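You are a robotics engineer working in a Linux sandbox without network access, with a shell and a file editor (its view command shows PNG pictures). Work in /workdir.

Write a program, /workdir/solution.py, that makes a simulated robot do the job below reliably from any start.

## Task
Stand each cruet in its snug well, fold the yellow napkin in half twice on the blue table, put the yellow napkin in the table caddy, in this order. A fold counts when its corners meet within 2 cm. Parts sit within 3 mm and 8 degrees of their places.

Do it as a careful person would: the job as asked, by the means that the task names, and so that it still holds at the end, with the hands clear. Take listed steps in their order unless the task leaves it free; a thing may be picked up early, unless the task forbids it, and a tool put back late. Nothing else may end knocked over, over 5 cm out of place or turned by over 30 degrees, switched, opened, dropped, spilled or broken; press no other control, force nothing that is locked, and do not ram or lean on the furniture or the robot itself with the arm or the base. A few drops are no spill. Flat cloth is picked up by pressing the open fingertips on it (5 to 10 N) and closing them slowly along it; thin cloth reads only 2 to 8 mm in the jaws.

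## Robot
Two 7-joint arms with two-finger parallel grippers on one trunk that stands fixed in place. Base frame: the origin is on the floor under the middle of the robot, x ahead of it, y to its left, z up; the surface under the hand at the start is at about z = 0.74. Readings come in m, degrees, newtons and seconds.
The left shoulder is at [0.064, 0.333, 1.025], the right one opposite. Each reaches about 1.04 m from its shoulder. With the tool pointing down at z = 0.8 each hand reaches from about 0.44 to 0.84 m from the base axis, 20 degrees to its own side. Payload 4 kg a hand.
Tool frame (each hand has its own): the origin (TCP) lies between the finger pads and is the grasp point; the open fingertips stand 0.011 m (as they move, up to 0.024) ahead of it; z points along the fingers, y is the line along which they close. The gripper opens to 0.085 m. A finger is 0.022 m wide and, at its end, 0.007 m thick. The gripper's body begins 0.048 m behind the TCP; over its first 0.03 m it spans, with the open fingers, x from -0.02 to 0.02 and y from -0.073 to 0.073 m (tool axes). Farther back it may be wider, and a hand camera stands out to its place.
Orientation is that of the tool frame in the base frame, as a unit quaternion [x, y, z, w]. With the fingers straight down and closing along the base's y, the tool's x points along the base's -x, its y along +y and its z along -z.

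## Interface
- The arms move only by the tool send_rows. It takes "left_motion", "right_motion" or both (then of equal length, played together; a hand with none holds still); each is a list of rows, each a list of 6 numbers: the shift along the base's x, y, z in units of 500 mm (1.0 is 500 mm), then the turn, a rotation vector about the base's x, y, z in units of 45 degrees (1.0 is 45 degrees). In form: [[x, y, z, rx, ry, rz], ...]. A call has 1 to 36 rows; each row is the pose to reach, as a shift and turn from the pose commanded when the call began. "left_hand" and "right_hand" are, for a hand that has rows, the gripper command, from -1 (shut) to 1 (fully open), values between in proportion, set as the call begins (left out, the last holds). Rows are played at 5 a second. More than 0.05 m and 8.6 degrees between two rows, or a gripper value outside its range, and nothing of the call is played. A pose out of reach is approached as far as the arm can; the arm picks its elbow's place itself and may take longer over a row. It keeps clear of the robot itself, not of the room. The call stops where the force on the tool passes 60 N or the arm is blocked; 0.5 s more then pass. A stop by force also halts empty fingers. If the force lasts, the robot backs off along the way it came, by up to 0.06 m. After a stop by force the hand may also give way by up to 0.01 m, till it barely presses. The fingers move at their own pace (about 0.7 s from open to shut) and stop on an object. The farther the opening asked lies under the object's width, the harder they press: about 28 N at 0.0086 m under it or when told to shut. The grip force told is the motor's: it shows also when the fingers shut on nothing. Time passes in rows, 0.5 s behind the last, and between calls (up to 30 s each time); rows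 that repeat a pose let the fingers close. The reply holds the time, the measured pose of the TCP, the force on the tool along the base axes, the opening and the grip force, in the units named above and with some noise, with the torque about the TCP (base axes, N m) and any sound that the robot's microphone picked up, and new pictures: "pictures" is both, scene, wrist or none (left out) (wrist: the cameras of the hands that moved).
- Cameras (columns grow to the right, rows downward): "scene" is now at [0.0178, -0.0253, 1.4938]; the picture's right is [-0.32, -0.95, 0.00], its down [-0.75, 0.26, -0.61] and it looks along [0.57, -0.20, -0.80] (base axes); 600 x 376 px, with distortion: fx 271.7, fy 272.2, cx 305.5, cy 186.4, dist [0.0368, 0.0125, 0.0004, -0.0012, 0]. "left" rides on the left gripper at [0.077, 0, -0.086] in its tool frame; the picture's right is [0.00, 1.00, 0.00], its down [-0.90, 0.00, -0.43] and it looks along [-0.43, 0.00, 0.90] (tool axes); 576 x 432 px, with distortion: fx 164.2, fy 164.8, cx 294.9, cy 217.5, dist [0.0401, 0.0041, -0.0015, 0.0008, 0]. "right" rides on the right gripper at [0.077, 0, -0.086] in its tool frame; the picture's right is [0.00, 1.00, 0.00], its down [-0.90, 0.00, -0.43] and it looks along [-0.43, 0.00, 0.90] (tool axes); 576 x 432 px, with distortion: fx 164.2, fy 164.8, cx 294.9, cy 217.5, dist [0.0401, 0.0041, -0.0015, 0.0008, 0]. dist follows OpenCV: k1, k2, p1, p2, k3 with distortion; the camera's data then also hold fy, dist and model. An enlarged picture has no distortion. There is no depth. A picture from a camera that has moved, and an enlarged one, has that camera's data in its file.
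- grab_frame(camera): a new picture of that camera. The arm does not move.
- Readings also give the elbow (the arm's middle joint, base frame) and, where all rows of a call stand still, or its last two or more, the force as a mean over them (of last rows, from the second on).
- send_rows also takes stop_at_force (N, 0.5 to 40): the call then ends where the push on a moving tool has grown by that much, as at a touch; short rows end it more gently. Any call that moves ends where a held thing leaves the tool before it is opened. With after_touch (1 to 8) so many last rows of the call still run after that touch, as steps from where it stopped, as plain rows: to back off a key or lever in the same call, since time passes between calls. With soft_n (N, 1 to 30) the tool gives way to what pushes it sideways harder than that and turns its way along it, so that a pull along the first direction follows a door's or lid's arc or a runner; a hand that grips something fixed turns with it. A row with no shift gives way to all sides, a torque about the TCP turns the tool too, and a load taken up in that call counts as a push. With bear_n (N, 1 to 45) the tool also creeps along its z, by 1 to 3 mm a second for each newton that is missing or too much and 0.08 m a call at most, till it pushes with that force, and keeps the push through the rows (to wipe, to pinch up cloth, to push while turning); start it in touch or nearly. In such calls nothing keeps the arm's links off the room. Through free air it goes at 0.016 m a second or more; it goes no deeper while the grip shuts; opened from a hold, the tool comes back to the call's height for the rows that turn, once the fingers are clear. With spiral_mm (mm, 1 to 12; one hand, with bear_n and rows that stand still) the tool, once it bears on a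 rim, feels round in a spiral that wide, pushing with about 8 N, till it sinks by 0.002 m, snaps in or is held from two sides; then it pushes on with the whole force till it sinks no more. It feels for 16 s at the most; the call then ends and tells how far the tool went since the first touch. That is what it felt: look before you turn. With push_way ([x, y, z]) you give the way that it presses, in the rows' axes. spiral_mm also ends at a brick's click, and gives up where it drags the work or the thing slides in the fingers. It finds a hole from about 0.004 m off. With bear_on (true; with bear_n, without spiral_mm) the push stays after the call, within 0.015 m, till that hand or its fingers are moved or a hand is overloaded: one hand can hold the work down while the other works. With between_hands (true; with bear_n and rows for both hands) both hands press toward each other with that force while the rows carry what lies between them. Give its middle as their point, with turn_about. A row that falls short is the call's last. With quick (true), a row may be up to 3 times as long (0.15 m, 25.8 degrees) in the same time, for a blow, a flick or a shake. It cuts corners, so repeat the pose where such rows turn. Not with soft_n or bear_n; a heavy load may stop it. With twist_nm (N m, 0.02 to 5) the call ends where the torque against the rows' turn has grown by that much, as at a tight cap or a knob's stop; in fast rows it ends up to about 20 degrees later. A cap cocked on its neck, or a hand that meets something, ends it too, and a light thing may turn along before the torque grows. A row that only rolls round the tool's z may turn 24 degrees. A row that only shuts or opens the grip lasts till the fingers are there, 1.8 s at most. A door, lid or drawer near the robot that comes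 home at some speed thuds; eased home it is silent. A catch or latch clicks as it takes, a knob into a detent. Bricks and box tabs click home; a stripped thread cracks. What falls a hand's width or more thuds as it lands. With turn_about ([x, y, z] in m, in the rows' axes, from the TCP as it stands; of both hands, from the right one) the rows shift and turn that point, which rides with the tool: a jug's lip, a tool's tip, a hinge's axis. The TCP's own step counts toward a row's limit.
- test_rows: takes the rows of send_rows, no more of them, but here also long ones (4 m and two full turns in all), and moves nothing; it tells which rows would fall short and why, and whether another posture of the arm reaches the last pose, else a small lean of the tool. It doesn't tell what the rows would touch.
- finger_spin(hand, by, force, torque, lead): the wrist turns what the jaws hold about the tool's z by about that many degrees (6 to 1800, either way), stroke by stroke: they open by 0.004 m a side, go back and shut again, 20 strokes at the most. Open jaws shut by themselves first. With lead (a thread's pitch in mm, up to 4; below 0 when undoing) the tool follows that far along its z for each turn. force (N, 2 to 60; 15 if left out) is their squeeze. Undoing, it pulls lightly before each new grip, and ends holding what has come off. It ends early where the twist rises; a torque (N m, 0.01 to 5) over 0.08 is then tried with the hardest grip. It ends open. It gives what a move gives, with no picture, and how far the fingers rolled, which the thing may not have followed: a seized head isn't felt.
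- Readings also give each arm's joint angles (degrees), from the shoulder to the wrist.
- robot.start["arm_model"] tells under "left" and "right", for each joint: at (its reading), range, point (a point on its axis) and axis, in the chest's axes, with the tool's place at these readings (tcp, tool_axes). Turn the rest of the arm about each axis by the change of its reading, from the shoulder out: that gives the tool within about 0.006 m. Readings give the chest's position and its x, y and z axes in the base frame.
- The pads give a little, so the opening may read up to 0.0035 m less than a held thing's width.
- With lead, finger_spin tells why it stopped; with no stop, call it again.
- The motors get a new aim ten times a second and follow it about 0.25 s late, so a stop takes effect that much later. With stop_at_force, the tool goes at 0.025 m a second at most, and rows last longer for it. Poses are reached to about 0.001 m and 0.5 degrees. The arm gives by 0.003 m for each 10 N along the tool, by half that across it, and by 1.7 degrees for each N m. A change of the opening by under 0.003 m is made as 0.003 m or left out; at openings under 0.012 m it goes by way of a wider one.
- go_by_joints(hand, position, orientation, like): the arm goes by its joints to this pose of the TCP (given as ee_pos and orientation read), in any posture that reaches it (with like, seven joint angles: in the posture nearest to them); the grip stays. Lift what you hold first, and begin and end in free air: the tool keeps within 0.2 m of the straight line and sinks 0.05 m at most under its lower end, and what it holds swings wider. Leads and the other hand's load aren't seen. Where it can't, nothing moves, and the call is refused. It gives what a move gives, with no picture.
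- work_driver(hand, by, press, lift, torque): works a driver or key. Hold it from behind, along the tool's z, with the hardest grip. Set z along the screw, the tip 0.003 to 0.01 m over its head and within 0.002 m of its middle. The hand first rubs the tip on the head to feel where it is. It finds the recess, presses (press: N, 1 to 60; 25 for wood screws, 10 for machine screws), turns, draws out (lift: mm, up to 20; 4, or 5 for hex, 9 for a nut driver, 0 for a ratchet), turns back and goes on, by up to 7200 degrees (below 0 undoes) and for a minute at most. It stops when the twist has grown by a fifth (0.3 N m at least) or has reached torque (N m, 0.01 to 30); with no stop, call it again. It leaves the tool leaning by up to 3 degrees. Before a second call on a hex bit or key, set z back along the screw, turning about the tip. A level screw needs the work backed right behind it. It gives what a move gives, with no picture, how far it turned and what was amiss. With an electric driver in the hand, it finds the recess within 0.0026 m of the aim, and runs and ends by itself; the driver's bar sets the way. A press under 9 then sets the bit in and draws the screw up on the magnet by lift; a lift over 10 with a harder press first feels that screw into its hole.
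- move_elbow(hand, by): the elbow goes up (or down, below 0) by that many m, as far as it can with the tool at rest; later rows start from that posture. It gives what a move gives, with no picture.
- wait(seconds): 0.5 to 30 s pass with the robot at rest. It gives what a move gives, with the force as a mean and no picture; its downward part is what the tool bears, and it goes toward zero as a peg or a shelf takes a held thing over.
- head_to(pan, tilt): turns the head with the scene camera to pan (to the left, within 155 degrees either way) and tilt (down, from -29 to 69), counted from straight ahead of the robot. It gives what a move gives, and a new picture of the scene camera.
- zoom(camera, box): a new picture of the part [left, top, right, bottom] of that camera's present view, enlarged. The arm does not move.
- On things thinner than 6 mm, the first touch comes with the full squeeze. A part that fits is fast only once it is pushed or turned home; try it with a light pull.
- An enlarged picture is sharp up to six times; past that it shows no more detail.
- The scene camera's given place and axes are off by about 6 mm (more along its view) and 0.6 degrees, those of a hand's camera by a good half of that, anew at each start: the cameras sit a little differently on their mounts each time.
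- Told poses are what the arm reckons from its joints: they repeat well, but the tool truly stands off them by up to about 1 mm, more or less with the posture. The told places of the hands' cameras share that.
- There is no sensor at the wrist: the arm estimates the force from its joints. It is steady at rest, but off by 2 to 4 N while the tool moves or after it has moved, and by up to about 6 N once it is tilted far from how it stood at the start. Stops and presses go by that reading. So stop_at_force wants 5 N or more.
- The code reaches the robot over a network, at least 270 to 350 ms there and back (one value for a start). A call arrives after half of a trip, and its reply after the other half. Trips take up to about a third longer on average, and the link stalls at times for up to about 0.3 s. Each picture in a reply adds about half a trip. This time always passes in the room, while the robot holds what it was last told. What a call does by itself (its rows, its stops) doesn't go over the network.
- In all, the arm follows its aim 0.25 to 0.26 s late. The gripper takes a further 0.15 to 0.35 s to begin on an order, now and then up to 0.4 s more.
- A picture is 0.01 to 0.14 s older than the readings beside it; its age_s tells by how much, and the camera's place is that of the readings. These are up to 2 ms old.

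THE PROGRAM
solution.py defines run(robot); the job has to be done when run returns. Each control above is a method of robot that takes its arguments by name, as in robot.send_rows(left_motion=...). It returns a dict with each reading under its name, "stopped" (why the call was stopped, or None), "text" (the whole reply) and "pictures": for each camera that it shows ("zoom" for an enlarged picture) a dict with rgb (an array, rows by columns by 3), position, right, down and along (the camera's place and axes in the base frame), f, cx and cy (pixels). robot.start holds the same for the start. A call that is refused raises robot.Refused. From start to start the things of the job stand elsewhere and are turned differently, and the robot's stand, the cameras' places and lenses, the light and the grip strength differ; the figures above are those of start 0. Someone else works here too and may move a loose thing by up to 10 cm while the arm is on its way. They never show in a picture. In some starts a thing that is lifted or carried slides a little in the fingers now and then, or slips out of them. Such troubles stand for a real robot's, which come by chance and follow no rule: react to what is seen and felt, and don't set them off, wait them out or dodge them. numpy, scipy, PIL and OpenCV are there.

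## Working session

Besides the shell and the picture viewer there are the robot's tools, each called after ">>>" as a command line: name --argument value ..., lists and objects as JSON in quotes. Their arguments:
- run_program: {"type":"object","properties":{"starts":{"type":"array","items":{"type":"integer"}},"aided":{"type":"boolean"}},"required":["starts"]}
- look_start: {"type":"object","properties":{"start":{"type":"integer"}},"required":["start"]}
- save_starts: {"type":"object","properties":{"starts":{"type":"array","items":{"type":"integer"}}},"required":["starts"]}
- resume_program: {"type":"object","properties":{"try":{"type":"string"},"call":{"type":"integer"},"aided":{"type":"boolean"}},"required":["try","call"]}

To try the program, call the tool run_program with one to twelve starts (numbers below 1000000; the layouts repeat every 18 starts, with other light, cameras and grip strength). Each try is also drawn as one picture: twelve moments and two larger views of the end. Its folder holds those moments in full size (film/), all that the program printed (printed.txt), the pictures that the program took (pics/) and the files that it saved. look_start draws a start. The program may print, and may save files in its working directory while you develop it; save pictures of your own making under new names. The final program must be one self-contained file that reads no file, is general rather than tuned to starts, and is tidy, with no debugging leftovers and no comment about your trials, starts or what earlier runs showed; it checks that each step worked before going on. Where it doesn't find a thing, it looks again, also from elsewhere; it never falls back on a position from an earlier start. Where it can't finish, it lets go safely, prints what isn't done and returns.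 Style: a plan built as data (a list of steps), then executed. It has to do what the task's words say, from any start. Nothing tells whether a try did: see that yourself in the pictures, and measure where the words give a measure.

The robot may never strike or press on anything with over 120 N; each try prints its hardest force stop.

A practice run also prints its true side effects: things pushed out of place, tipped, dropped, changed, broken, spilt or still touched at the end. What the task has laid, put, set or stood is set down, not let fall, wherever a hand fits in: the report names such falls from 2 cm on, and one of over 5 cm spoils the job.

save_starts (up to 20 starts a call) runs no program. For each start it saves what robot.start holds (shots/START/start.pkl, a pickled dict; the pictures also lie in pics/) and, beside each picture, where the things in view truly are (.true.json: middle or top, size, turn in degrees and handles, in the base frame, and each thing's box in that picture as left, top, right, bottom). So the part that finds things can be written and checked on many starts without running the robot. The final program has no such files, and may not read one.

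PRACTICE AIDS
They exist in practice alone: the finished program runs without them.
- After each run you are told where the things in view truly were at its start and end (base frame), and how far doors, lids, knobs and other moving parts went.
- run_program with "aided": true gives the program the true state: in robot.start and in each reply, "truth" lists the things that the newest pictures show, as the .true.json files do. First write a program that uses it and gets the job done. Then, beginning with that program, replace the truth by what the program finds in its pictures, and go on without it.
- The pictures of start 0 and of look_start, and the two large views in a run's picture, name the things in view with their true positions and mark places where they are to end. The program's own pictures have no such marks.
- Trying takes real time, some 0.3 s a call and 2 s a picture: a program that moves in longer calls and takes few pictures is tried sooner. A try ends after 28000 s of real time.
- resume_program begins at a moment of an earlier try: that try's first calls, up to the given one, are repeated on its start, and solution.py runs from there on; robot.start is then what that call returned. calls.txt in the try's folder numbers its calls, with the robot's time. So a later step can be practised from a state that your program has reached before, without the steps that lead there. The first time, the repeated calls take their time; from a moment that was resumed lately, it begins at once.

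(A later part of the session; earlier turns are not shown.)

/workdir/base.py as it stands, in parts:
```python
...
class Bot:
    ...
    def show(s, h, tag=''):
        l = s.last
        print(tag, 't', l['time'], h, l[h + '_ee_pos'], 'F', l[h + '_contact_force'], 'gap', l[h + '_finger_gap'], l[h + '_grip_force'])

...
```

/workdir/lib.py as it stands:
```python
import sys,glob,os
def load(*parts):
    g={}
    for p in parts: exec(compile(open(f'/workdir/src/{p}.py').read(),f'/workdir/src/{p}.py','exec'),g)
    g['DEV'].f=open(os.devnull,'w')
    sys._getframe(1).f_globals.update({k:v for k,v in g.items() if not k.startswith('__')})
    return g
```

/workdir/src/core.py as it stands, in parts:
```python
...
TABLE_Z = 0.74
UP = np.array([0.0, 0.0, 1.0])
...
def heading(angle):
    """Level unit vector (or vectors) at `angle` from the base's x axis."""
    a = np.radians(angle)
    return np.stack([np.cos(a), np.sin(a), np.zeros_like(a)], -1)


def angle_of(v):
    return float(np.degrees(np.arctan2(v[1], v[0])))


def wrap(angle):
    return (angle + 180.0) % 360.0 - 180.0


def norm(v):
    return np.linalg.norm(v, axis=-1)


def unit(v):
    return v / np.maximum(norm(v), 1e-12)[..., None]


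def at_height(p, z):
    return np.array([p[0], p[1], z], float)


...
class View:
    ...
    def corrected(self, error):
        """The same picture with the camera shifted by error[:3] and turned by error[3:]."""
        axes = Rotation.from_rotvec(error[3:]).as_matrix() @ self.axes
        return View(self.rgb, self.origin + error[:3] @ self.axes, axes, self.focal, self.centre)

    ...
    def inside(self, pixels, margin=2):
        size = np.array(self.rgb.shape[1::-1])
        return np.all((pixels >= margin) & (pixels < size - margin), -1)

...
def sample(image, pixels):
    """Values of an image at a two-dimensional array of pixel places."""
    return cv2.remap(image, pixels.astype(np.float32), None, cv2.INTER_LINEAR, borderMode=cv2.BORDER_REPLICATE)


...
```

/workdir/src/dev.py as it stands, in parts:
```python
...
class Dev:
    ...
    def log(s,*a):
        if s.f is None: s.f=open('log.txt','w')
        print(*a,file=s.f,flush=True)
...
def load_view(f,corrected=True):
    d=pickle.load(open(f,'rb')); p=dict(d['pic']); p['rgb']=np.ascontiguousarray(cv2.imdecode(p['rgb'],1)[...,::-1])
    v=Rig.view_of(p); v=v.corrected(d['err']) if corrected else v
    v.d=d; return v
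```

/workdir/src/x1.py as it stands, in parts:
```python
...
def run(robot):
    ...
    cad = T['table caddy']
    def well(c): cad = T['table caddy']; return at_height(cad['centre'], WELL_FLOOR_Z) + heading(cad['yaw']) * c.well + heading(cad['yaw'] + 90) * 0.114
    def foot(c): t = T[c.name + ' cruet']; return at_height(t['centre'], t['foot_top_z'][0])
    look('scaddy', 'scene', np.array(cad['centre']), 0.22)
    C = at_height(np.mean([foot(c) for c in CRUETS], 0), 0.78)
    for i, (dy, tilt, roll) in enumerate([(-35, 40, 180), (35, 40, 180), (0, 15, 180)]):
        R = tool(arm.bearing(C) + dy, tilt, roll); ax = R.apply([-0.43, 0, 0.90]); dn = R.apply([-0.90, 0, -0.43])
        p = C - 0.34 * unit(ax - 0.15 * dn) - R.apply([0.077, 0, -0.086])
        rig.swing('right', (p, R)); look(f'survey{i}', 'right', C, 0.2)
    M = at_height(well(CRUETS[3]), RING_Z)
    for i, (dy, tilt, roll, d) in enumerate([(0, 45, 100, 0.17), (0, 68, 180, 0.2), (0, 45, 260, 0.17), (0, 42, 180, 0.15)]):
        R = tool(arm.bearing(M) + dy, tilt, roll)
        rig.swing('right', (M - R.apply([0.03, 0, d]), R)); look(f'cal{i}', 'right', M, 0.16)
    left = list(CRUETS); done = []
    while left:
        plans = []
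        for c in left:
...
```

View /workdir/my/b.png

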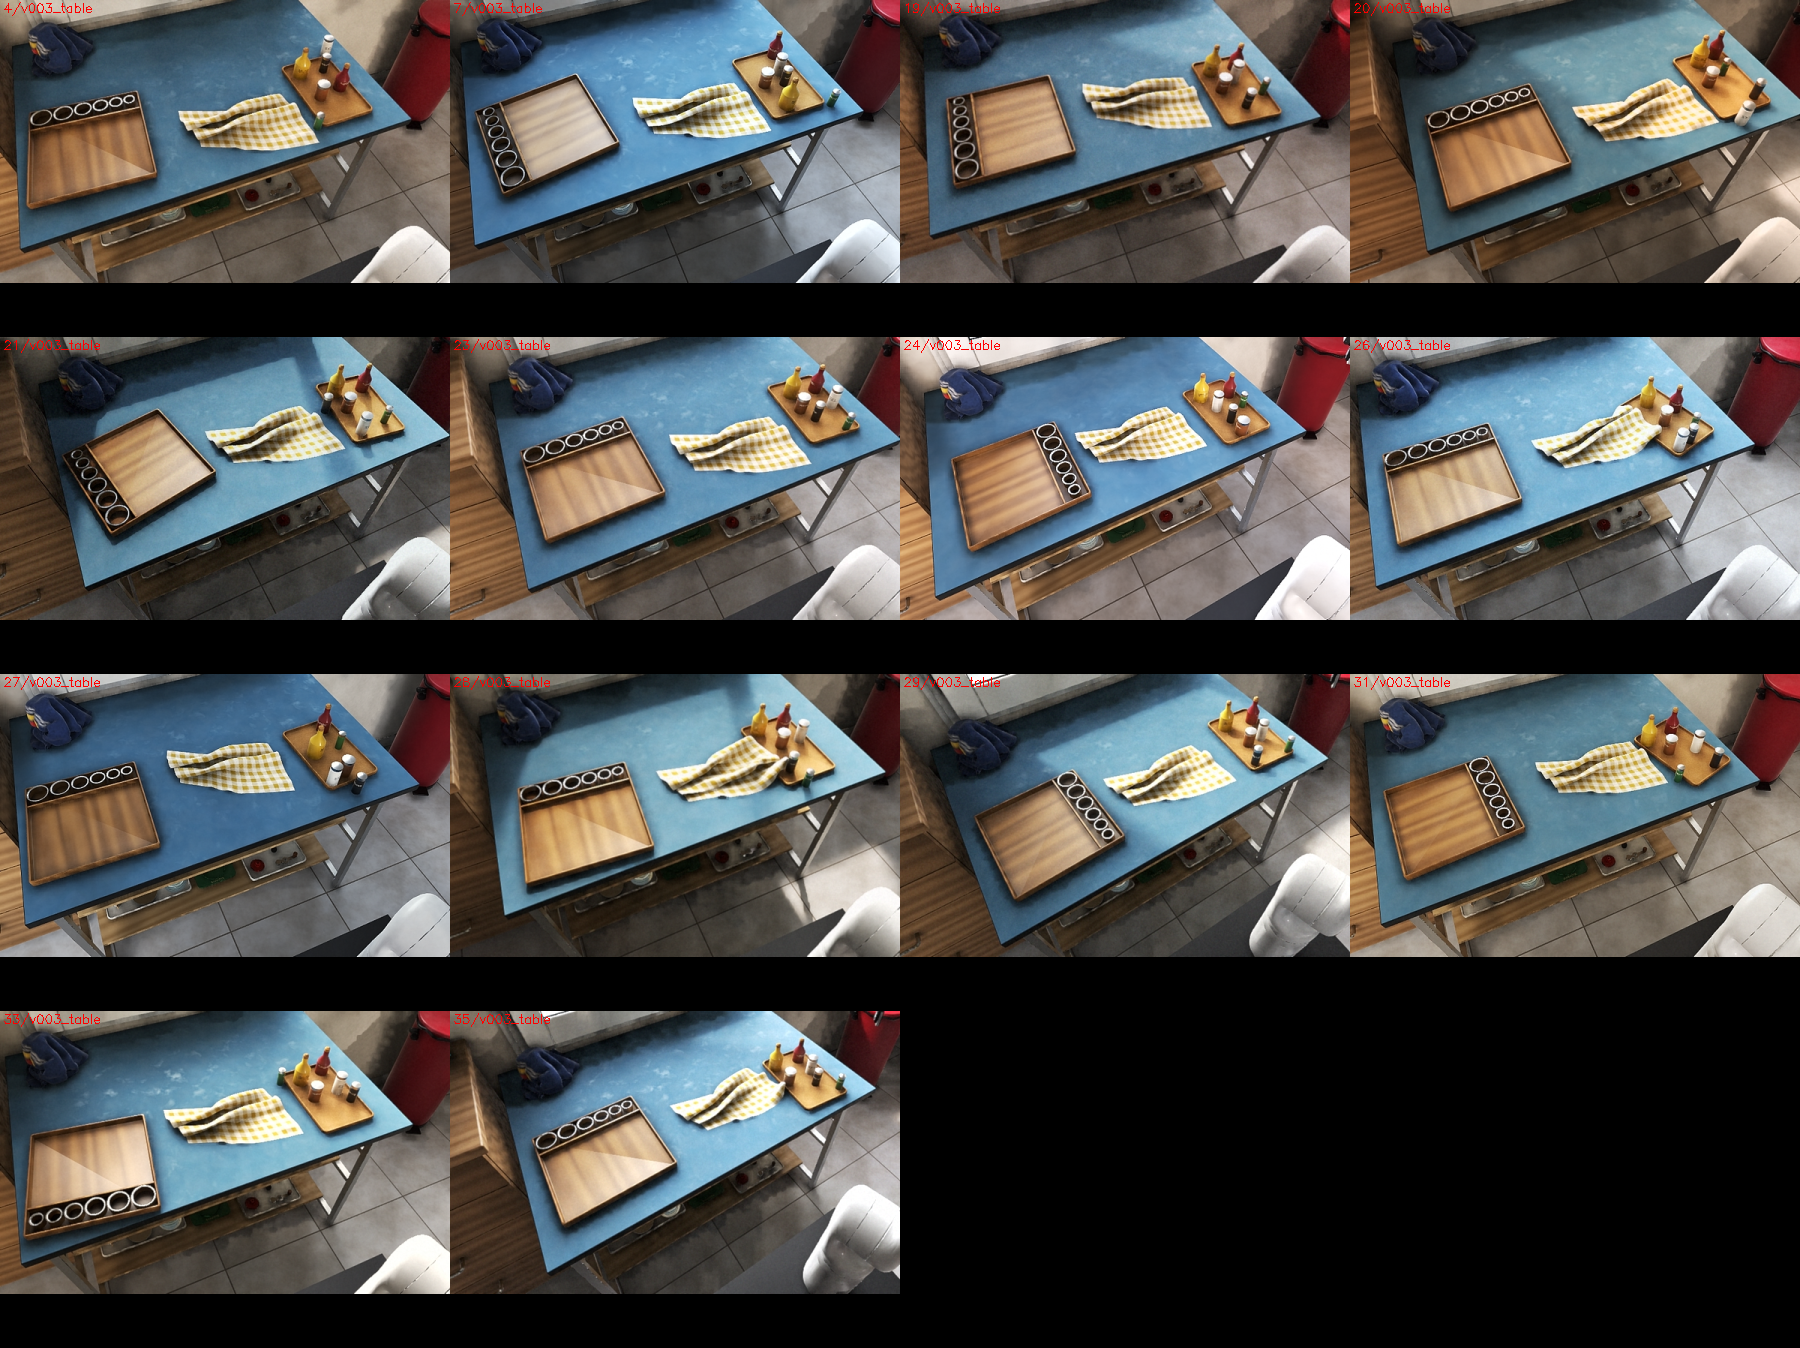

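View /workdir/my/a.png

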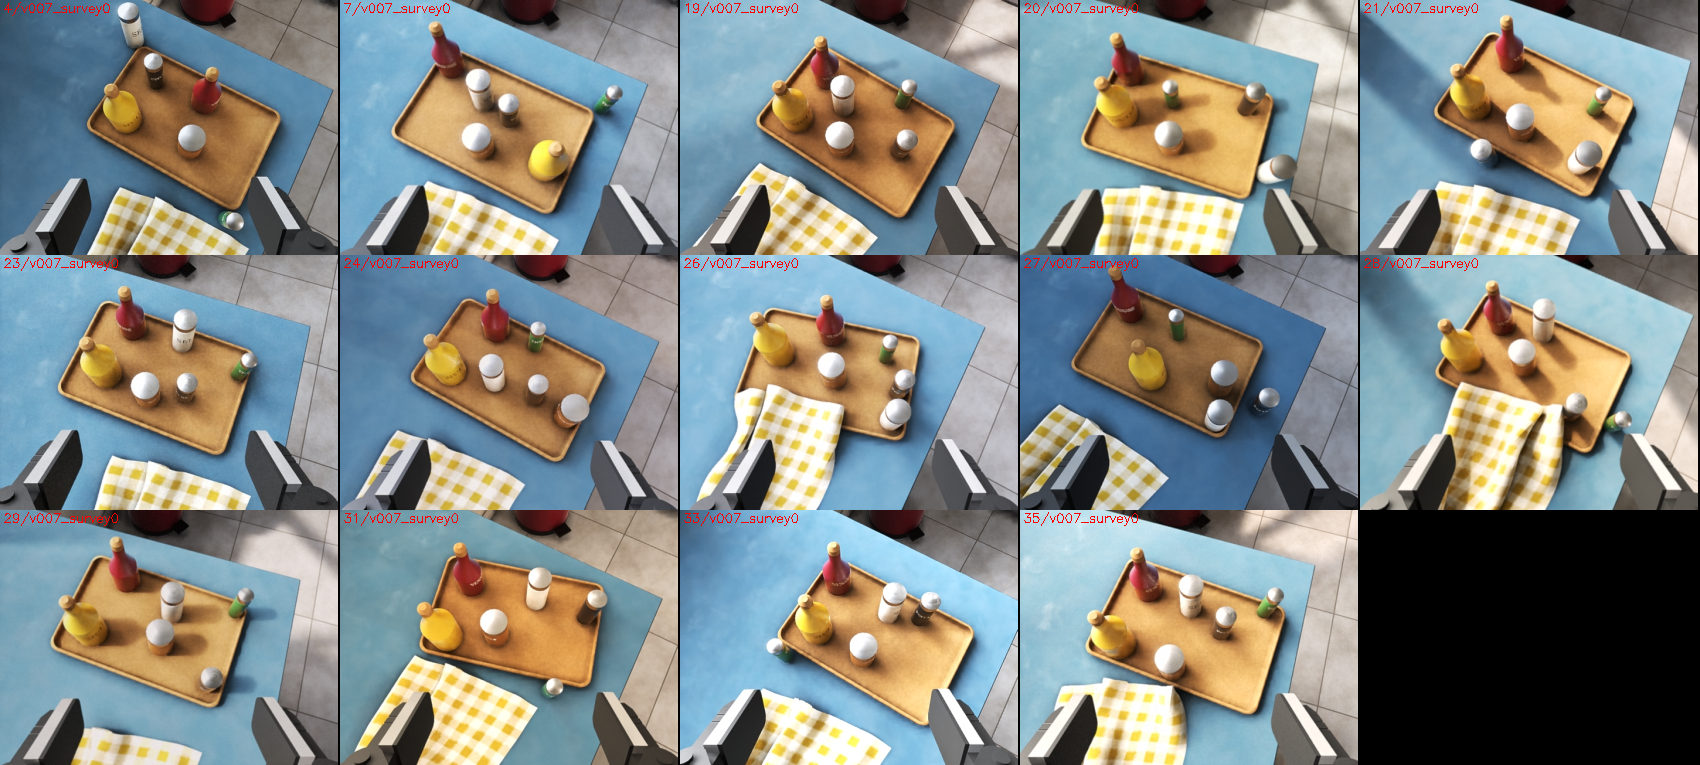

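```bash
cd /workdir; cat > src/sight.py <<'EOF'


# ---------------------------------------------------------------- edges

def tones(view):
    """The picture on a square-root scale, where edges in light and in shade weigh alike."""
    return cv2.GaussianBlur(np.sqrt(view.rgb.astype(np.float32) + 8), (0, 0), 0.9)


def find_edges(view, image, points, normals, span):
    """Search along each normal for an edge: any change of colour, or in one channel a darkening.

    Returns the pixels found, the normals in the picture scaled to metres, and which are clear.
    """
    steps = np.linspace(-span, span, 41)
    lines = view.pixels(points[:, None] + normals[:, None] * steps[:, None])
    across = (lines[:, -1] - lines[:, 0]) / (2 * span)
    slope = np.gradient(sample(image, lines), axis=1)
    slope = (norm(slope) if slope.ndim == 3 else -slope) / (norm(across)[:, None] * (steps[1] - steps[0]))
    slope = ndimage.gaussian_filter1d(slope, 1.0, axis=1)
    best = (slope * (1 - 0.5 * (steps / span) ** 2)).argmax(1)
    rows = np.arange(len(points))
    clear = view.inside(lines).all(1) & (slope[rows, best] > 0.12) & (best > 1) & (best < len(steps) - 2)
    tangent = view.pixels(points + 1e-4 * np.cross(normals, unit(points - view.origin))) - view.pixels(points)
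    square = unit(tangent[:, ::-1] * [1, -1])
    return lines[rows, best], square * norm(points - view.origin)[:, None] / view.focal, clear


def settle(misses, start, spread):
    """Robust least squares on edge distances, held to `start` within `spread`."""
    def weighted(x):
        d = misses(x) / 0.0004
        return np.r_[d / (1 + d * d / 2) ** 0.35, (x - start) / spread]
    return least_squares(weighted, start, x_scale=spread, max_nfev=25).x


# ---------------------------------------------------------------- the cruets

Cruet = namedtuple("Cruet", "name diameter height necked well")
CRUETS = (Cruet("herb", 0.021, 0.060, False, 0.1225), Cruet("pepper", 0.026, 0.066, False, 0.085),
          Cruet("salt", 0.031, 0.072, False, 0.0425), Cruet("mustard", 0.036, 0.060, False, -0.005),
          Cruet("vinegar", 0.041, 0.095, True, -0.0575), Cruet("oil", 0.046, 0.105, True, -0.115))
Stance = namedtuple("Stance", "foot axis")


def profile(cruet):
    """Radius and height of the corners of a cruet's side, from the foot up."""
    r, h = cruet.diameter / 2, cruet.height
    top = [(r, h - 0.052), (0.008, h - 0.030), (0.008, h - 0.004), (0.0045, h)] if cruet.necked else [(r, h - 0.005), (0.003, h)]
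    return np.array([(0, 0), (r, 0), *top, (0, h)])


def outline(cruet, stance, eye, spacing=0.003):
    """Points on the edges of a cruet as seen from `eye`, with normals square to the line of sight."""
    to_eye = eye - stance.foot
    rise = to_eye @ stance.axis
    ahead = unit(to_eye - rise * stance.axis + 1e-9)
    aside, away = np.cross(stance.axis, ahead), to_eye @ ahead
    corners = profile(cruet)
    faces = unit(np.diff(corners, axis=0)[:, ::-1] * [1, -1])
    marks = []
    for low, high, (out, up) in zip(corners[1:-2], corners[2:-1], faces[1:-1]):
        for r, h in np.linspace(low, high, int(norm(high - low) / spacing) + 2)[1:-1]:
            cosine = (r - up / out * (rise - h)) / max(away, 1e-6)
            if abs(cosine) < 1:
                marks += [(r, h, side * np.arccos(cosine), out, up) for side in (1, -1)]
    for i, ((r, h), below, above) in enumerate(zip(corners[1:-1], faces[:-1], faces[1:])):
        if below[0] * above[1] - below[1] * above[0] <= 0:
            continue
        for angle in np.linspace(-np.pi, np.pi, int(2 * np.pi * r / spacing), endpoint=False):
            sight = np.array([away * np.cos(angle) - r, rise - h])
            cap_rim = i == 1 and not cruet.necked and above @ sight > 0
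            if cap_rim or (below @ sight) * (above @ sight) < 0:
                marks.append((r, h, angle, *unit(sight[::-1] * [1, -1])))
    r, h, angle, out, up = np.array(marks).T[..., None]
    radial = np.cos(angle) * ahead + np.sin(angle) * aside
    return stance.foot + r * radial + h * stance.axis, out * radial + up * stance.axis


def edge_field(view):
    """Edge direction as a doubled angle, its length near 1 on clear edges and near 0 elsewhere."""
    image = tones(view)
    dx, dy = (cv2.Sobel(image, -1, *order, scale=1 / 8) for order in ((1, 0), (0, 1)))
    xx, yy, xy = (cv2.GaussianBlur((a * b).sum(-1), (0, 0), 0.8) for a, b in ((dx, dx), (dy, dy), (dx, dy)))
    return np.dstack([xx - yy, 2 * xy]) / (xx + yy + 0.3 ** 2)[..., None]


def outline_scores(view, field, cruet, stance, shifts):
    """How well the outline lies on edges of the picture, for each shift of the cruet."""
    points, normals = outline(cruet, stance, view.origin, 0.005)
    along = view.pixels(points + 1e-4 * np.cross(normals, unit(points - view.origin))) - view.pixels(points)
    angle = 2 * np.arctan2(along[:, 0], -along[:, 1])
    pixels = view.pixels(points + shifts[:, None])
    agree = (sample(field, pixels) * np.stack([np.cos(angle), np.sin(angle)], -1)).sum(-1)
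    return np.where(view.inside(pixels), agree, 0).mean(1)


def fit_cruet(views, cruet, stance, shift_spread, lean_spread, spans=(0.003, 0.002, 0.001)):
    """Move a cruet's outline onto the edges in the views; returns its stance and the share matched."""
    images, pivot = [tones(view) for view in views], cruet.height / 2
    middle, sideways = stance.foot + stance.axis * pivot, np.linalg.svd(stance.axis[None])[2][1:]
    spread = np.r_[shift_spread, np.radians([lean_spread, lean_spread])]

    def carried(x, points):
        return middle + x[:3] + Rotation.from_rotvec(x[3:] @ sideways).apply(points - middle)

    def stance_at(x):
        foot, above = carried(x, np.array([stance.foot, stance.foot + stance.axis]))
        return Stance(foot, above - foot)

    x = np.zeros(5)
    for span in spans:
        found, total = [], 0
        for view, image in zip(views, images):
            points, normals = outline(cruet, stance_at(x), view.origin, 0.002)
            pixels, squares, clear = find_edges(view, image, points, normals, span)
            rest = middle + Rotation.from_rotvec(-x[3:] @ sideways).apply(points - middle - x[:3])
            found.append((view, rest[clear], pixels[clear], squares[clear]))
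            total += len(points)

        def misses(x):
            return np.concatenate([((view.pixels(carried(x, rest)) - pixels) * squares).sum(1)
                                   for view, rest, pixels, squares in found if len(rest)] + [[1.0]])
        x = settle(misses, x, np.zeros(5), spread)
    return stance_at(x), float(np.sum(np.abs(misses(x)) < 0.0005)) / total


# ---------------------------------------------------------------- the caddy

CADDY_SIDE, CADDY_TOP, CADDY_FLOOR = 0.30, 0.767, 0.747
WELL_ROW, WELL_LIP = 0.114, 0.0053


class Caddy(namedtuple("Caddy", "x y yaw")):
    """The caddy's middle, and the direction of its row of wells from the widest to the narrowest."""

    def point(self, along, across, z):
        along, across = np.asarray(along, float)[..., None], np.asarray(across, float)[..., None]
        return np.array([self.x, self.y, z]) + along * heading(self.yaw) + across * heading(self.yaw + 90)

    def well(self, cruet):
        return self.point(cruet.well, WELL_ROW, CADDY_FLOOR)

    def lips(self, cruets):
        """Points on the outer edge of the steel lips of these cruets' wells, with their normals."""
        normals = heading(self.yaw + np.arange(0, 360, 6))
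        points = [at_height(self.well(c), CADDY_TOP) + normals * (c.diameter / 2 + WELL_LIP) for c in cruets]
        return np.vstack(points), np.tile(normals, (len(cruets), 1))


class Chart:
    """A level grid over the table, rows along x and columns along y."""

    def __init__(self, low, high, cell):
        self.low, self.cell = np.array(low[:2], float), cell
        self.xy = np.stack(np.meshgrid(*(np.arange(a, b, cell) for a, b in zip(low[:2], high[:2])), indexing="ij"), -1)

    def draw(self, view, z, image=None):
        """The picture laid on the plane at height z, and where it has anything to show."""
        pixels = view.pixels(np.dstack([self.xy, np.full(self.xy.shape[:2], z)]))
        return sample(view.rgb if image is None else image, pixels), view.inside(pixels)

    def place(self, index, z):
        return at_height(self.low + np.array(index) * self.cell, z)


def blueness(rgb):
    """Above 0 on the table top, well below 0 on wood, cork and the napkin's yellow."""
    rgb = rgb.astype(np.float32)
    return (rgb[..., 2] - rgb[..., 0]) / (rgb[..., 2] + rgb[..., 0] + 20)


def steel(view):
    return tones(view).min(-1)


def spot_caddy(view, chart, yaws):
    """The best match for a wooden square on blue with a row of steel rings along one side."""
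    rgb, seen = chart.draw(view, CADDY_TOP)
    wood = np.clip(-blueness(rgb) * 6, -1, 1) * seen
    bright = chart.draw(view, CADDY_TOP, steel(view))[0]
    thin = np.clip(bright - cv2.GaussianBlur(bright, (0, 0), 0.004 / chart.cell), -2, 2) * seen
    cells = int(0.24 / chart.cell)
    offsets = np.stack(np.mgrid[-cells:cells + 1, -cells:cells + 1], -1) * chart.cell
    best = (-np.inf, None)
    for yaw in yaws:
        along, across = offsets @ heading(yaw)[:2], offsets @ heading(yaw + 90)[:2]
        edge = np.maximum(np.abs(along), np.abs(across)) - CADDY_SIDE / 2
        square = np.where(np.abs(edge) < 0.015, -np.sign(edge), 0)
        rings = sum(np.exp(-((np.hypot(along - c.well, across - WELL_ROW) - c.diameter / 2 - 0.003) / 0.002) ** 2) for c in CRUETS)
        score = sum(cv2.filter2D(image.astype(np.float32), -1, kernel / np.abs(kernel).sum(), borderType=cv2.BORDER_CONSTANT)
                    for image, kernel in ((wood, square), (thin, rings)))
        index = np.unravel_index(score.argmax(), score.shape)
        best = max(best, (score[index], Caddy(*chart.place(index, 0)[:2], float(yaw))))
    return best[1], best[0]


def fit_caddy(views, caddy, cruets, with_camera=False, spans=(0.004, 0.0025, 0.0015, 0.001)):
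    """Move the wells' lips onto their edges in the views, if asked together with the camera's error.

    Returns the caddy, that error and the share of the edges matched in the worst view.
    """
    images = [steel(view) for view in views]
    start = x = np.r_[caddy, np.zeros(6)]
    spread = np.r_[0.01, 0.01, 3.0, np.array([0.002] * 3 + [0.003] * 3) * (1 if with_camera else 1e-4)]
    for span in spans:
        points, normals = Caddy(*x[:3]).lips(cruets)
        found = [find_edges(view.corrected(x[3:]), image, points, normals, span) for view, image in zip(views, images)]

        def by_view(x):
            lips = Caddy(*x[:3]).lips(cruets)[0]
            return [((view.corrected(x[3:]).pixels(lips) - pixels) * squares).sum(1)[clear]
                    for view, (pixels, squares, clear) in zip(views, found)]
        x = settle(lambda x: np.concatenate(by_view(x)), x, start, spread)
    shares = [np.sum(np.abs(d) < 0.0005) / max(view.inside(view.pixels(points)).sum(), 40) for view, d in zip(views, by_view(x))]
    return Caddy(*x[:3]), x[3:], float(min(shares))
EOF
python - <<'EOF'
s=open('/workdir/src/sight.py').read()
s=s.replace('''def settle(misses, start, spread):
    """Robust least squares on edge distances, held to `start` within `spread`."""''','''def settle(misses, start, expected, spread):
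    """Robust least squares on edge distances, with the result expected within `spread`."""''').replace("(x - start) / spread]","(x - expected) / spread]")
open('/workdir/src/sight.py','w').write(s)
EOF
cat > t1.py <<'EOF'
from lib import *; load('core','dev','sight')
import time
def truth(v,name):
    t=[t for t in v.d['truth'] if t['name']==name and 'centre' in t]; return t[0] if t else None
def V(d,tag,c=False): return load_view(sorted(glob.glob(f'{d}/v*_{tag}.pkl'))[-1],c)
if __name__=='__main__':
  E={}
  for d in sorted(glob.glob('runs/01[23]*')):
    t0=time.time(); v=V(d,'table'); ch=Chart((0.3,-1.0),(1.25,0.45),0.003)
    c,s=spot_caddy(v,ch,range(0,360,3)); t=truth(v,'table caddy'); t1=time.time()-t0
    c1,_,q1=fit_caddy([V(d,'scaddy')],c,CRUETS)
    vs=[V(d,f'cal{i}') for i in range(4)]
    c2,s2=spot_caddy(vs[3],Chart(np.array(c1[:2])-0.25,np.array(c1[:2])+0.25,0.002),c1.yaw+np.arange(-6,7,1.5))
    c3,e,q3=fit_caddy(vs,c2,CRUETS,True,(0.005,0.005,0.003,0.002,0.001)); t3=truth(vs[3],'table caddy')
    f=lambda c,t:np.r_[(np.array(c[:2])-t['centre'][:2])*1000,wrap(c.yaw-t['yaw'])].round(1)
    print(d[-7:],round(s,2),f(c,t),round(q1,2),round(s2,2),f(c2,t3),f(c3,t3),round(q3,2),(e*1000).round(1),round(t1,1),round(time.time()-t0,1)); E[d]=e
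  pickle.dump(E,open('my/E.pkl','wb'))
EOF
python t1.py | head -30
```

```text
_start4 1.95 [-3.  7. -2.] 0.86 0.89 [-1.9  4.6  0. ] [-0.8  0.1  0.3] 0.85 [ 5.2  2.  -6.8  1.8  6.1 -3.6] 2.1 2.9
_start7 1.87 [4. 0. 0.] 0.98 1.77 [-2.2  2.  -0.3] [-2.7  1.  -0.5] 0.87 [-0.3  1.8  0.9 -2.7 -2.4 -3.9] 2.4 3.0
start19 1.94 [  3. -11.   0.] 1.0 1.49 [-0.2 -0.3  0.8] [-2.6 -0.2 -0.4] 0.86 [ 0.2 -0.1 -0.9  2.2  1.3 -2.8] 2.2 2.8
start20 1.76 [ 15. -11.   1.] 0.84 1.02 [-4.9  2.  -0.1] [ 0.6  3.2 -0.8] 0.95 [ 3.1 -2.7 -5.2  1.8  6.4 -9.7] 2.1 2.8
start21 1.7 [17. -4.  0.] 0.66 1.39 [-4.1  0.7  0.6] [-4.1 -0.2 -0.5] 0.8 [  4.3  -0.5  -6.2   5.7  11.8 -16.8] 2.0 2.8
start23 1.9 [20. -2.  1.] 0.83 1.61 [3.9 2.3 0.2] [-0.   0.7 -0.3] 0.94 [ 1.8  3.9 -2.8  3.9  1.3 -1.5] 2.0 2.8
start24 1.95 [-8. -8.  0.] 0.93 1.57 [ 1.9 -2.9 -0.6] [ 1.3 -1.9 -0.5] 0.98 [ 0.2 -1.3 -4.   8.6 -0.8  3.7] 2.5 3.1
start26 1.83 [15.  9. -1.] 0.98 0.91 [ 0.3 -0.7 -0.7] [ 1.6  0.7 -0.3] 0.94 [-0.3 -0.6 -6.  -1.4  3.5 -6.7] 2.0 2.6
start27 1.8 [ 2. -3. -1.] 1.0 1.51 [2.7 1.7 0.1] [ 1.4 -0.8 -0.1] 0.85 [ 4.2  2.7 -2.7  4.3 10.2 -1. ] 2.1 2.7
start28 2.08 [  2. -14.   1.] 0.96 1.66 [ 2.8  0.8 -0.3] [-1.2  2.9 -0.7] 0.23 [ -1.1   3.3  -1.5   1.3   8.1 -15.1] 2.3 2.9
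start29 2.01 [-3.  8.  0.] 1.0 1.76 [ 2.4 -0.6 -0.2] [ 3.5 -0.7 -0.3] 0.98 [-1.6 -1.7  2.1  0.6 -7.3 -7.2] 2.2 2.9
start31 1.99 [ 7. -7. -1.] 1.0 1.53 [ 1.8 -0.1  1.1] [2.  0.3 0.3] 0.98 [ 0.9  0.3 -4.5  8.   4.6 -1.1] 2.2 2.7
start33 1.86 [-7.  1. -1.] 1.0 1.51 [-3.5  2.   0.4] [-1.9 -2.6  0. ] 0.93 [ 4.5  2.6 -1.1 -0.8  7.5 -8.6] 1.9 2.5
start35 1.79 [ 9. -4.  1.] 0.97 1.24 [2.7 1.1 1.1] [ 0.3  1.6 -0.3] 0.86 [  2.3   3.8   5.8  -5.6   3.3 -11.3] 1.9 2.5
```

```bash
cd /workdir; cat > t2.py <<'EOF'
from t1 import *
import t1
g=t1.fit_caddy.__globals__
ds=[d for d in sorted(glob.glob('runs/01[23]*')) if '28' not in d[-2:]]
data=[]
for d in ds:
    vs=[V(d,f'cal{i}') for i in range(4)]; t=truth(vs[3],'table caddy')
    c2,s2=spot_caddy(vs[3],Chart(np.array(t['centre'][:2])-0.2,np.array(t['centre'][:2])+0.2,0.002),t['yaw']+np.arange(-1,2,1.))
    data.append((vs,t,c2))
for z in (0.763,0.765,0.767,0.769,0.771,0.773):
    g['CADDY_TOP']=z; R=[]
    for vs,t,c2 in data:
        c3,e,q=fit_caddy(vs,c2,CRUETS,True,(0.005,0.005,0.003,0.002,0.001))
        m=c3.well(CRUETS[3])-Caddy(*t['centre'][:2],t['yaw']).well(CRUETS[3]); b=angle_of(np.array(c3[:2])-[0.064,-0.333])
        pts,nr=c3.lips(CRUETS); res=[]
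        for v in vs:
            w=v.corrected(e); px,sq,cl=find_edges(w,steel(w),pts,nr,0.001); res.append(((w.pixels(pts)-px)*sq).sum(1)[cl])
        R.append(np.r_[m@heading(b)*1e3,m@heading(b+90)*1e3,wrap(c3.yaw-t['yaw']),q,np.median(abs(np.concatenate(res)))*1e3,e*1e3])
    R=np.array(R); print(z,R.mean(0).round(2),R.std(0)[:3].round(2))
EOF
python t2.py | head
```

```text
0.763 [  3.87  -0.19  -0.52   0.55   0.14   1.58  -2.77   2.22   6.93   3.56 -10.32] [1.71 1.63 0.41]
0.765 [  1.93  -0.18  -0.54   0.83   0.13   1.85  -1.25  -0.44   6.05   4.79 -10.85] [1.72 1.42 0.35]
0.767 [-0.04 -0.12 -0.25  0.91  0.12  1.9   0.77 -2.42  2.13  3.52 -5.3 ] [1.68 1.32 0.31]
0.769 [-2.   -0.04 -0.17  0.7   0.13  1.66  2.52 -4.6  -0.36  2.01 -3.33] [1.65 1.25 0.36]
0.771 [-3.72  0.05 -0.16  0.45  0.14  1.3   3.84 -6.95 -1.46  0.65 -3.12] [1.88 1.21 0.45]
0.773 [-5.84  0.07 -0.36  0.35  0.14  1.37  5.35 -9.65 -1.46  1.72 -6.83] [1.73 1.12 0.37]
```

```bash
cd /workdir; cat > t3.py <<'EOF'
from t1 import *
E=pickle.load(open('my/E.pkl','rb'))
def search(views,fields,cruet,low,high,z=0.744,cell=0.002,block=30):
    ch=Chart(low,high,cell); S=np.zeros(ch.xy.shape[:2])
    for i in range(0,S.shape[0],block):
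        for j in range(0,S.shape[1],block):
            xy=ch.xy[i:i+block,j:j+block]; m=xy.mean((0,1)); sh=np.c_[(xy-m).reshape(-1,2),np.zeros(xy.size//2)]
            S[i:i+block,j:j+block]=np.mean([outline_scores(v,f,cruet,Stance(at_height(m,z),UP),sh) for v,f in zip(views,fields)],0).reshape(xy.shape[:2])
    return ch,S
if __name__=='__main__':
  for d in sorted(glob.glob('runs/01[23]*')):
    t0=time.time(); vs=[V(d,f'survey{i}').corrected(E[d]) for i in range(3)]; fs=[edge_field(v) for v in vs]
    T={c:[truth(v,c.name+' cruet') for v in vs if truth(v,c.name+' cruet')][0] for c in CRUETS}; C=np.mean([t['centre'] for t in T.values()],0); out=''
    for c in CRUETS:
        ch,S=search(vs,fs,c,C-0.24,C+0.24); dist=norm(ch.xy-T[c]['centre'][:2])
        p=ch.place(np.unravel_index(np.where(dist<0.012,S,0).argmax(),S.shape),0.744)
        st,q=fit_cruet(vs,c,Stance(p,UP),[.003,.003,.004],0.2)
        e=(st.foot-at_height(T[c]['centre'],T[c]['foot_top_z'][0]))*1e3
        out+=f" {c.name[:3]} {S[dist<0.012].max():.2f}/{S[dist>0.012].max():.2f} q{q:.1f} {e[0]:.0f},{e[1]:.0f},{e[2]:.0f}"
    print(d[-2:],out,round(time.time()-t0))
EOF
python t3.py | head -30
```

```text
Traceback (most recent call last):
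  File "/workdir/t3.py", line 13, in <module>
    T={c:[truth(v,c.name+' cruet') for v in vs if truth(v,c.name+' cruet')][0] for c in CRUETS}; C=np.mean([t['centre'] for t in T.values()],0); out=''
                                                  ~~~~~^^^^^^^^^^^^^^^^^^^
  File "/workdir/t1.py", line 4, in truth
    t=[t for t in v.d['truth'] if t['name']==name and 'centre' in t]; return t[0] if t else None
                  ^^^
AttributeError: 'View' object has no attribute 'd'
```

```bash
cd /workdir; python - <<'EOF'
s=open('t1.py').read()
s=s.replace("def V(d,tag,c=False): return load_view(sorted(glob.glob(f'{d}/v*_{tag}.pkl'))[-1],c)","def V(d,tag,c=False,e=None):\n    v=load_view(sorted(glob.glob(f'{d}/v*_{tag}.pkl'))[-1],c)\n    if e is not None: w=v.corrected(e); w.d=v.d; return w\n    return v")
open('t1.py','w').write(s)
s=open('t3.py').read().replace("V(d,f'survey{i}').corrected(E[d])","V(d,f'survey{i}',e=E[d])"); open('t3.py','w').write(s)
EOF
python t3.py 2>&1| head -30
```

```text
t4  her 0.41/0.40 q0.7 -1,1,3 pep 0.75/0.49 q0.9 0,1,-1 sal 0.84/0.50 q0.9 1,2,0 mus 0.75/0.63 q1.0 -1,2,0 vin 0.60/0.42 q0.9 -1,1,-1 oil 0.76/0.40 q0.9 -1,2,0 7
t7  her 0.45/0.35 q0.9 -1,2,-0 pep 0.65/0.31 q0.9 1,1,-1 sal 0.58/0.51 q0.9 1,1,-1 mus 0.61/0.41 q0.9 0,2,-0 vin 0.66/0.34 q0.8 1,-0,-4 oil 0.69/0.34 q1.0 -0,2,-1 6
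19  her 0.56/0.43 q0.9 -0,-1,-1 pep 0.65/0.39 q0.9 0,1,-0 sal 0.78/0.42 q1.0 1,-1,0 mus 0.71/0.56 q0.9 1,-0,0 vin 0.58/0.37 q0.8 1,-1,-1 oil 0.60/0.34 q0.9 1,-0,-0 6
20  her 0.52/0.42 q0.9 2,1,1 pep 0.60/0.50 q0.9 1,1,-1 sal 0.71/0.37 q0.8 3,2,-1 mus 0.59/0.65 q0.9 3,1,1 vin 0.57/0.41 q0.8 4,0,-2 oil 0.57/0.33 q0.9 3,1,0 6
21  her 0.49/0.40 q0.8 -1,4,-2 pep 0.52/0.45 q0.8 3,3,0 sal 0.75/0.35 q0.8 1,6,-0 mus 0.65/0.53 q0.9 2,3,-1 vin 0.61/0.40 q0.8 1,-0,-4 oil 0.55/0.41 q0.8 3,3,-0 7
23  her 0.52/0.40 q0.9 -1,1,1 pep 0.61/0.43 q0.9 -1,-0,1 sal 0.76/0.47 q1.0 -1,0,2 mus 0.70/0.50 q0.9 -0,0,1 vin 0.62/0.37 q0.8 -1,-1,-1 oil 0.59/0.37 q0.9 -0,-1,1 7
24  her 0.66/0.43 q0.9 0,-1,0 pep 0.61/0.47 q0.8 0,-1,-0 sal 0.88/0.49 q1.0 1,-1,0 mus 0.80/0.66 q1.0 0,-1,1 vin 0.61/0.48 q0.9 0,-2,-2 oil 0.70/0.43 q0.9 1,-1,-1 7
26  her 0.54/0.47 q0.9 -0,-1,2 pep 0.57/0.54 q0.9 0,0,2 sal 0.81/0.50 q1.0 1,-1,2 mus 0.68/0.49 q0.9 1,-1,2 vin 0.63/0.45 q0.8 1,-2,-0 oil 0.57/0.37 q0.9 1,-2,1 6
27  her 0.68/0.42 q0.9 1,-1,-3 pep 0.53/0.46 q0.8 0,-0,-2 sal 0.79/0.41 q0.8 0,1,-2 mus 0.65/0.63 q0.9 1,0,-2 vin 0.59/0.38 q0.7 3,-1,-5 oil 0.70/0.30 q0.9 1,1,-1 6
28  her 0.53/0.40 q0.9 -1,2,-1 pep 0.59/0.40 q0.9 -0,3,-1 sal 0.61/0.39 q0.9 -0,-0,-1 mus 0.67/0.41 q0.9 -1,-0,-1 vin 0.60/0.42 q0.8 1,-2,-3 oil 0.60/0.33 q0.8 1,0,-1 6
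29  her 0.45/0.38 q0.9 1,-1,2 pep 0.54/0.34 q0.9 -0,-1,0 sal 0.71/0.37 q0.9 1,-1,2 mus 0.65/0.44 q0.9 1,-0,2 vin 0.61/0.44 q0.9 1,-2,-0 oil 0.57/0.33 q0.9 1,-1,0 6
31  her 0.60/0.39 q0.9 1,1,0 pep 0.68/0.48 q0.9 0,1,0 sal 0.85/0.45 q1.0 2,1,0 mus 0.77/0.61 q0.9 1,1,0 vin 0.63/0.43 q0.8 2,-0,-1 oil 0.78/0.36 q0.9 2,1,-0 7
33  her 0.61/0.40 q0.9 1,-1,0 pep 0.50/0.40 q0.8 -1,-2,-1 sal 0.77/0.44 q0.9 -0,-1,-0 mus 0.75/0.49 q1.0 -0,-1,-0 vin 0.57/0.38 q0.9 1,-2,-3 oil 0.62/0.37 q0.9 0,-1,-1 6
35  her 0.49/0.39 q0.9 1,1,1 pep 0.52/0.35 q0.9 0,-0,0 sal 0.62/0.38 q1.0 1,-0,1 mus 0.69/0.44 q0.9 2,0,1 vin 0.62/0.37 q0.8 2,-1,-0 oil 0.57/0.32 q0.9 1,0,1 6
```

```bash
cd /workdir; cat > t4.py <<'EOF'
from t1 import *
E=pickle.load(open('my/E.pkl','rb'))
A={c.name:[] for c in CRUETS}; A['cap']=[]; A['tray']=[]; A['table']=[]
for d in sorted(glob.glob('runs/01[23]*')):
    vs=[V(d,f'survey{i}',e=E[d]) for i in range(3)]
    for v in vs:
        for c in CRUETS:
            t=truth(v,c.name+' cruet')
            if not t: continue
            F=at_height(t['centre'],t['foot_top_z'][0]); a=angle_of(v.origin-F); r=c.diameter/2
            if c.necked: P=np.array([F+heading(a+k)*rr+UP*h for k in (-40,0,40) for rr,h in((r,0.03),(r*0.7,c.height-0.042))])
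            else:
                if norm((v.origin-F)[:2])<0.08: continue
                P=np.array([F+heading(a+k)*r+UP*h for k in (-35,0,35) for h in(0.015,0.033)])
                A['cap'].append(np.median(sample(v.rgb,v.pixels(F+heading(np.arange(0,360,90))*r*0.6+UP*(c.height-0.003))[None])[0],0))
            A[c.name].append(np.median(sample(v.rgb,v.pixels(P)[None])[0],0))
        t=truth(v,'cork tray')
        if t: A['tray'].append(np.median(sample(v.rgb,v.pixels(np.array(t['centre'])+heading(np.arange(0,360,30))*0.06)[None])[0],0))
        A['table'].append(np.median(v.rgb[blueness(v.rgb)>0.1],0))
for k,a in A.items():
    a=np.array(a,float); ch=(a+8)/(a+8).sum(1,keepdims=True); f=np.c_[ch[:,0]-ch[:,1],ch[:,1]-ch[:,2],a.max(1)]
    print(k,len(a),np.median(a,0),*[np.percentile(f[:,i],[3,20,50,80,97]).round(2) for i in range(3)])
EOF
python t4.py 2>&1| head -30
```

```text
herb 30 [73.   89.25 49.75] [-0.18 -0.12 -0.05  0.01  0.09] [0.08 0.13 0.18 0.19 0.22] [ 53.94  66.6   96.25 128.5  178.16]
pepper 28 [80.   52.75 34.5 ] [-0.08  0.09  0.13  0.16  0.16] [-0.09  0.09  0.11  0.12  0.14] [ 36.82  58.3   80.   109.3  162.64]
salt 29 [161.5 145.  130. ] [0.   0.01 0.05 0.09 0.1 ] [0.   0.02 0.05 0.08 0.1 ] [ 96.26 137.8  161.5  228.5  254.58]
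mustard 27 [116.   63.   32.5] [0.14 0.18 0.21 0.23 0.26] [0.1  0.12 0.13 0.14 0.16] [ 75.13  90.5  116.   130.3  153.33]
vinegar 42 [110.75  44.    36.  ] [0.2  0.26 0.3  0.34 0.41] [-0.01  0.02  0.04  0.08  0.09] [ 83.23  93.8  110.75 131.1  148.16]
oil 42 [176.75 120.75  37.25] [0.07 0.12 0.14 0.17 0.18] [0.2  0.22 0.24 0.26 0.27] [147.5  157.8  176.75 197.9  232.24]
cap 114 [198.25 195.25 194.  ] [-0.01 -0.    0.    0.01  0.03] [-0.02 -0.01  0.    0.02  0.04] [120.76 162.4  204.5  236.1  254.11]
tray 42 [187.25 133.5   84.  ] [0.08 0.09 0.11 0.14 0.16] [0.1  0.12 0.13 0.14 0.15] [126.92 159.5  187.25 204.7  234.7 ]
table 42 [122. 170. 195.] [-0.12 -0.11 -0.09 -0.08 -0.07] [-0.12 -0.08 -0.05 -0.03 -0.03] [138.92 164.2  195.   204.6  217.  ]
```

```bash
cd /workdir; python - <<'EOF'
s=open('src/sight.py').read()
a=s.index('Cruet = namedtuple'); b=s.index('Stance = namedtuple')
s=s[:a]+'''Cruet = namedtuple("Cruet", "name diameter height necked colour well")
CRUETS = (Cruet("herb", 0.021, 0.060, False, (62, 95, 45), 0.1225),
          Cruet("pepper", 0.026, 0.066, False, (55, 44, 35), 0.085),
          Cruet("salt", 0.031, 0.072, False, (190, 175, 160), 0.0425),
          Cruet("mustard", 0.036, 0.060, False, (125, 66, 33), -0.005),
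          Cruet("vinegar", 0.041, 0.095, True, (115, 40, 35), -0.0575),
          Cruet("oil", 0.046, 0.105, True, (190, 138, 38), -0.115))
STEEL, CORK = (185, 183, 182), (210, 155, 95)
'''+s[b:]
a=s.index('def fit_cruet')
s=s[:a]+'''def likeness(rgb, colour):
    """1 where a colour is met, falling toward 0 with a different tint or a very different brightness."""
    seen, wanted = rgb.astype(float) + 8, np.array(colour) + 8.0
    tint = seen / seen.sum(-1, keepdims=True) - wanted / wanted.sum()
    return np.exp(-(norm(tint) / 0.09) ** 2 - (np.log(seen.max(-1) / wanted.max()) / 0.8) ** 2)


def colour_scores(view, cruet, stance, shifts):
    """How well body and stopper show their colours, for each shift of the cruet."""
    to_eye = view.origin - stance.foot
    ahead = unit(to_eye - (to_eye @ stance.axis) * stance.axis + 1e-9)
    around = Rotation.from_rotvec(np.radians([-35, 0, 35])[:, None] * stance.axis).apply(ahead)
    r, h = cruet.diameter / 2, cruet.height
    body = [(r, 0.03), (0.7 * r, h - 0.042)] if cruet.necked else [(r, 0.015), (r, 0.033)]
    stopper = [(0.007, h - 0.004)] if cruet.necked else [(0.8 * r, h - 0.004)]
    scores = []
    for marks, colour in ((body, cruet.colour), (stopper, CORK if cruet.necked else STEEL)):
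        points = np.vstack([stance.foot + around * out + stance.axis * up for out, up in marks])
        pixels = view.pixels(points + shifts[:, None])
        scores.append((likeness(sample(view.rgb, pixels), colour) * view.inside(pixels)).mean(1))
    return 0.6 * scores[0] + 0.4 * scores[1]


def match_scores(views, fields, cruet, stance, shifts):
    return np.mean([outline_scores(view, field, cruet, stance, shifts) + 0.5 * colour_scores(view, cruet, stance, shifts)
                    for view, field in zip(views, fields)], 0)


def spot_cruet(views, cruet, chart, z, axes=(UP,), count=4):
    """The best matches on the chart for a cruet with its foot at height z, as (score, stance)."""
    fields, block, matches = [edge_field(view) for view in views], int(0.07 / chart.cell), []
    bare = np.all([blueness(chart.draw(view, z + 0.02)[0]) > 0.1 for view in views], 0)
    for axis in axes:
        scores = np.zeros(bare.shape)
        for i, j in np.ndindex(*(-(-np.array(bare.shape) // block))):
            part = np.s_[i * block:(i + 1) * block, j * block:(j + 1) * block]
            if bare[part].all():
                continue
            middle = chart.xy[part].mean((0, 1))
            shifts = np.pad((chart.xy[part] - middle).reshape(-1, 2), ((0, 0), (0, 1)))
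            stance = Stance(at_height(middle, z), axis)
            scores[part] = match_scores(views, fields, cruet, stance, shifts).reshape(scores[part].shape)
        peaks = np.argwhere((scores == ndimage.maximum_filter(scores, int(0.02 / chart.cell))) & (scores > 0.3))
        matches += [(scores[tuple(index)], Stance(chart.place(index, z), axis)) for index in peaks]
    return sorted(matches, key=lambda match: -match[0])[:count]


'''+s[a:]
s=s.replace('''    def draw(self, view, z, image=None):''','''    @classmethod
    def around(cls, point, radius, cell):
        return cls(np.array(point[:2]) - radius, np.array(point[:2]) + radius, cell)

    def draw(self, view, z, image=None):''')
s+='''

def spot_table(view):
    """The outline of the largest blue area at the height of the table, or None."""
    chart = Chart((0.1, -1.3), (1.5, 1.3), 0.005)
    rgb, seen = chart.draw(view, TABLE_Z)
    blue = (blueness(rgb) > 0.1) & seen
    blue &= rgb[..., 2] > 0.45 * np.median(rgb[..., 2][blue]) if blue.any() else False
    labels, count = ndimage.label(ndimage.binary_opening(blue, iterations=2))
    sizes = np.bincount(labels.ravel())[1:] * chart.cell ** 2
    if not count or sizes.max() < 0.15:
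        return None
    return cv2.convexHull(chart.xy[labels == 1 + sizes.argmax()].astype(np.float32))[:, 0]
'''
open('src/sight.py','w').write(s)
EOF
cat > t5.py <<'EOF'
from t1 import *
E=pickle.load(open('my/E.pkl','rb'))
for d in sorted(glob.glob('runs/01[23]*')):
    t0=time.time(); vs=[V(d,f'survey{i}',e=E[d]) for i in range(3)]; sv=V(d,'table'); tb=spot_table(sv); tt=[t for t in sv.d['truth'] if t['name']=='blue table'][0]['top']
    T={c:[truth(v,c.name+' cruet') for v in vs if truth(v,c.name+' cruet')][0] for c in CRUETS}; C=np.mean([t['centre'] for t in T.values()],0); out='';o2='';o3=''
    def rep(m,c,tol):
        good=[s for s,st in m if norm(st.foot[:2]-T[c]['centre'][:2])<tol]; bad=[s for s,st in m if norm(st.foot[:2]-T[c]['centre'][:2])>=tol]
        return f" {max(good+[0])*100:3.0f}/{max(bad+[0])*100:2.0f}"
    for c in CRUETS:
        out+=rep(spot_cruet(vs,c,Chart.around(C,0.24,0.002),0.744),c,0.012)
        o2+=rep(spot_cruet([sv],c,Chart(tb.min(0),tb.max(0),0.003),0.744),c,0.035)
        hv=V(d,c.name+'_hover',e=E[d]); o3+=rep(spot_cruet([hv],c,Chart.around(T[c]['centre'],0.07,0.001),T[c]['foot_top_z'][0]),c,0.008)
    print(d[-2:],out,'|',o2,'|',o3,((np.r_[tb.min(0),tb.max(0)]-np.tile(tt[:2],2)-[-.365,-.515,.365,.515])*100).round(),round(time.time()-t0))
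EOF
python t5.py 2>&1| head -30
```

```text
t4   57/51 103/70 125/67 115/76  89/51 112/56 |   92/62  89/73  65/99 117/68 107/80 109/63 |   76/52  56/43  84/54  94/46  90/46  89/46 [-2.  3. -2.  1.] 12
t7   67/52 101/62  96/66  99/56  93/44 100/47 |   84/78 109/81  72/83 106/64  82/77 105/56 |   91/51  68/ 0  89/77  54/55  69/44  59/49 [-0. -1. -8.  0.] 12
19   74/57  85/64 116/62 110/66  82/47  90/44 |   74/76 113/66  73/94 102/77  73/74  94/62 |   54/49  57/49  85/72  54/40  84/41  69/42 [-1. -3. -8. -1.] 12
20   67/62  70/69 105/61  98/76  85/46  94/45 |   71/67  87/72 112/81 113/76 109/81 104/71 |    0/54  57/60  59/59  50/45  74/41  83/51 [-0. -3. -7.  0.] 12
21   65/52  81/55 102/62 106/70  84/44  86/51 |   82/68  87/78  99/82 102/77   0/101  77/68 |   58/50   0/70   0/76  51/49  63/47  73/53 [ 1. -4. -7.  0.] 12
23   82/57  82/65 118/69 106/69  97/43  98/50 |   89/79 113/75 105/87 113/70 108/75 104/67 |   59/57  57/52  93/66  74/42  78/44  69/51 [ 1. -2. -4.  1.] 13
24   89/55  87/73 134/73 114/86 104/53 105/59 |   75/78 116/83 125/93 107/92 102/87 103/60 |   69/50  60/52  77/59  60/ 0  84/41  82/43 [-1. -2. -2. -1.] 17
26   66/62  82/71 117/69 101/69  95/56  96/46 |    0/69  87/87 121/74 106/93  83/84 107/52 |   54/60  88/61  65/69 108/42 110/46 107/63 [-0.  1. -7.  1.] 13
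27   94/57  73/68 120/62  99/78  97/48 102/44 |  102/63  85/89 127/67 100/77  88/75 100/60 |   62/ 0  72/52  71/64 107/42  95/50  95/49 [-1. -2. -0.  0.] 12
28   83/48  82/57  98/68 103/59  85/47  87/49 |   63/61  95/71   0/84 116/68  91/77  99/63 |    0/58   0/64  98/58 120/59  77/40  73/54 [ -1.  -4. -11.  -0.] 12
29   66/53  81/55 109/67 104/63  96/48  87/49 |   93/72 111/77  91/90 109/72 105/74 101/71 |    0/55   0/58 113/62  56/59  74/39  71/52 [ -1.   0. -10.   2.] 16
31   81/52  86/63 120/65 110/75  89/51 116/59 |   78/78 109/81 123/82 118/81  94/82 105/62 |   78/67  62/45  75/62  56/55  88/42  88/54 [-1. -0. -1. -0.] 13
33   78/55  86/60 112/66 106/67  93/44  85/45 |   73/60  93/76  93/82 114/61 109/75  99/67 |   66/43  56/61  78/72  61/44  80/42  67/47 [-1.  1. -6.  2.] 13
35   77/57  78/61 100/62 113/66  90/52  94/43 |   65/63  95/77  81/76  88/69 106/78  98/68 |   63/65  58/54  74/72  54/54  82/43  71/51 [-1. -1. -8.  0.] 15
```

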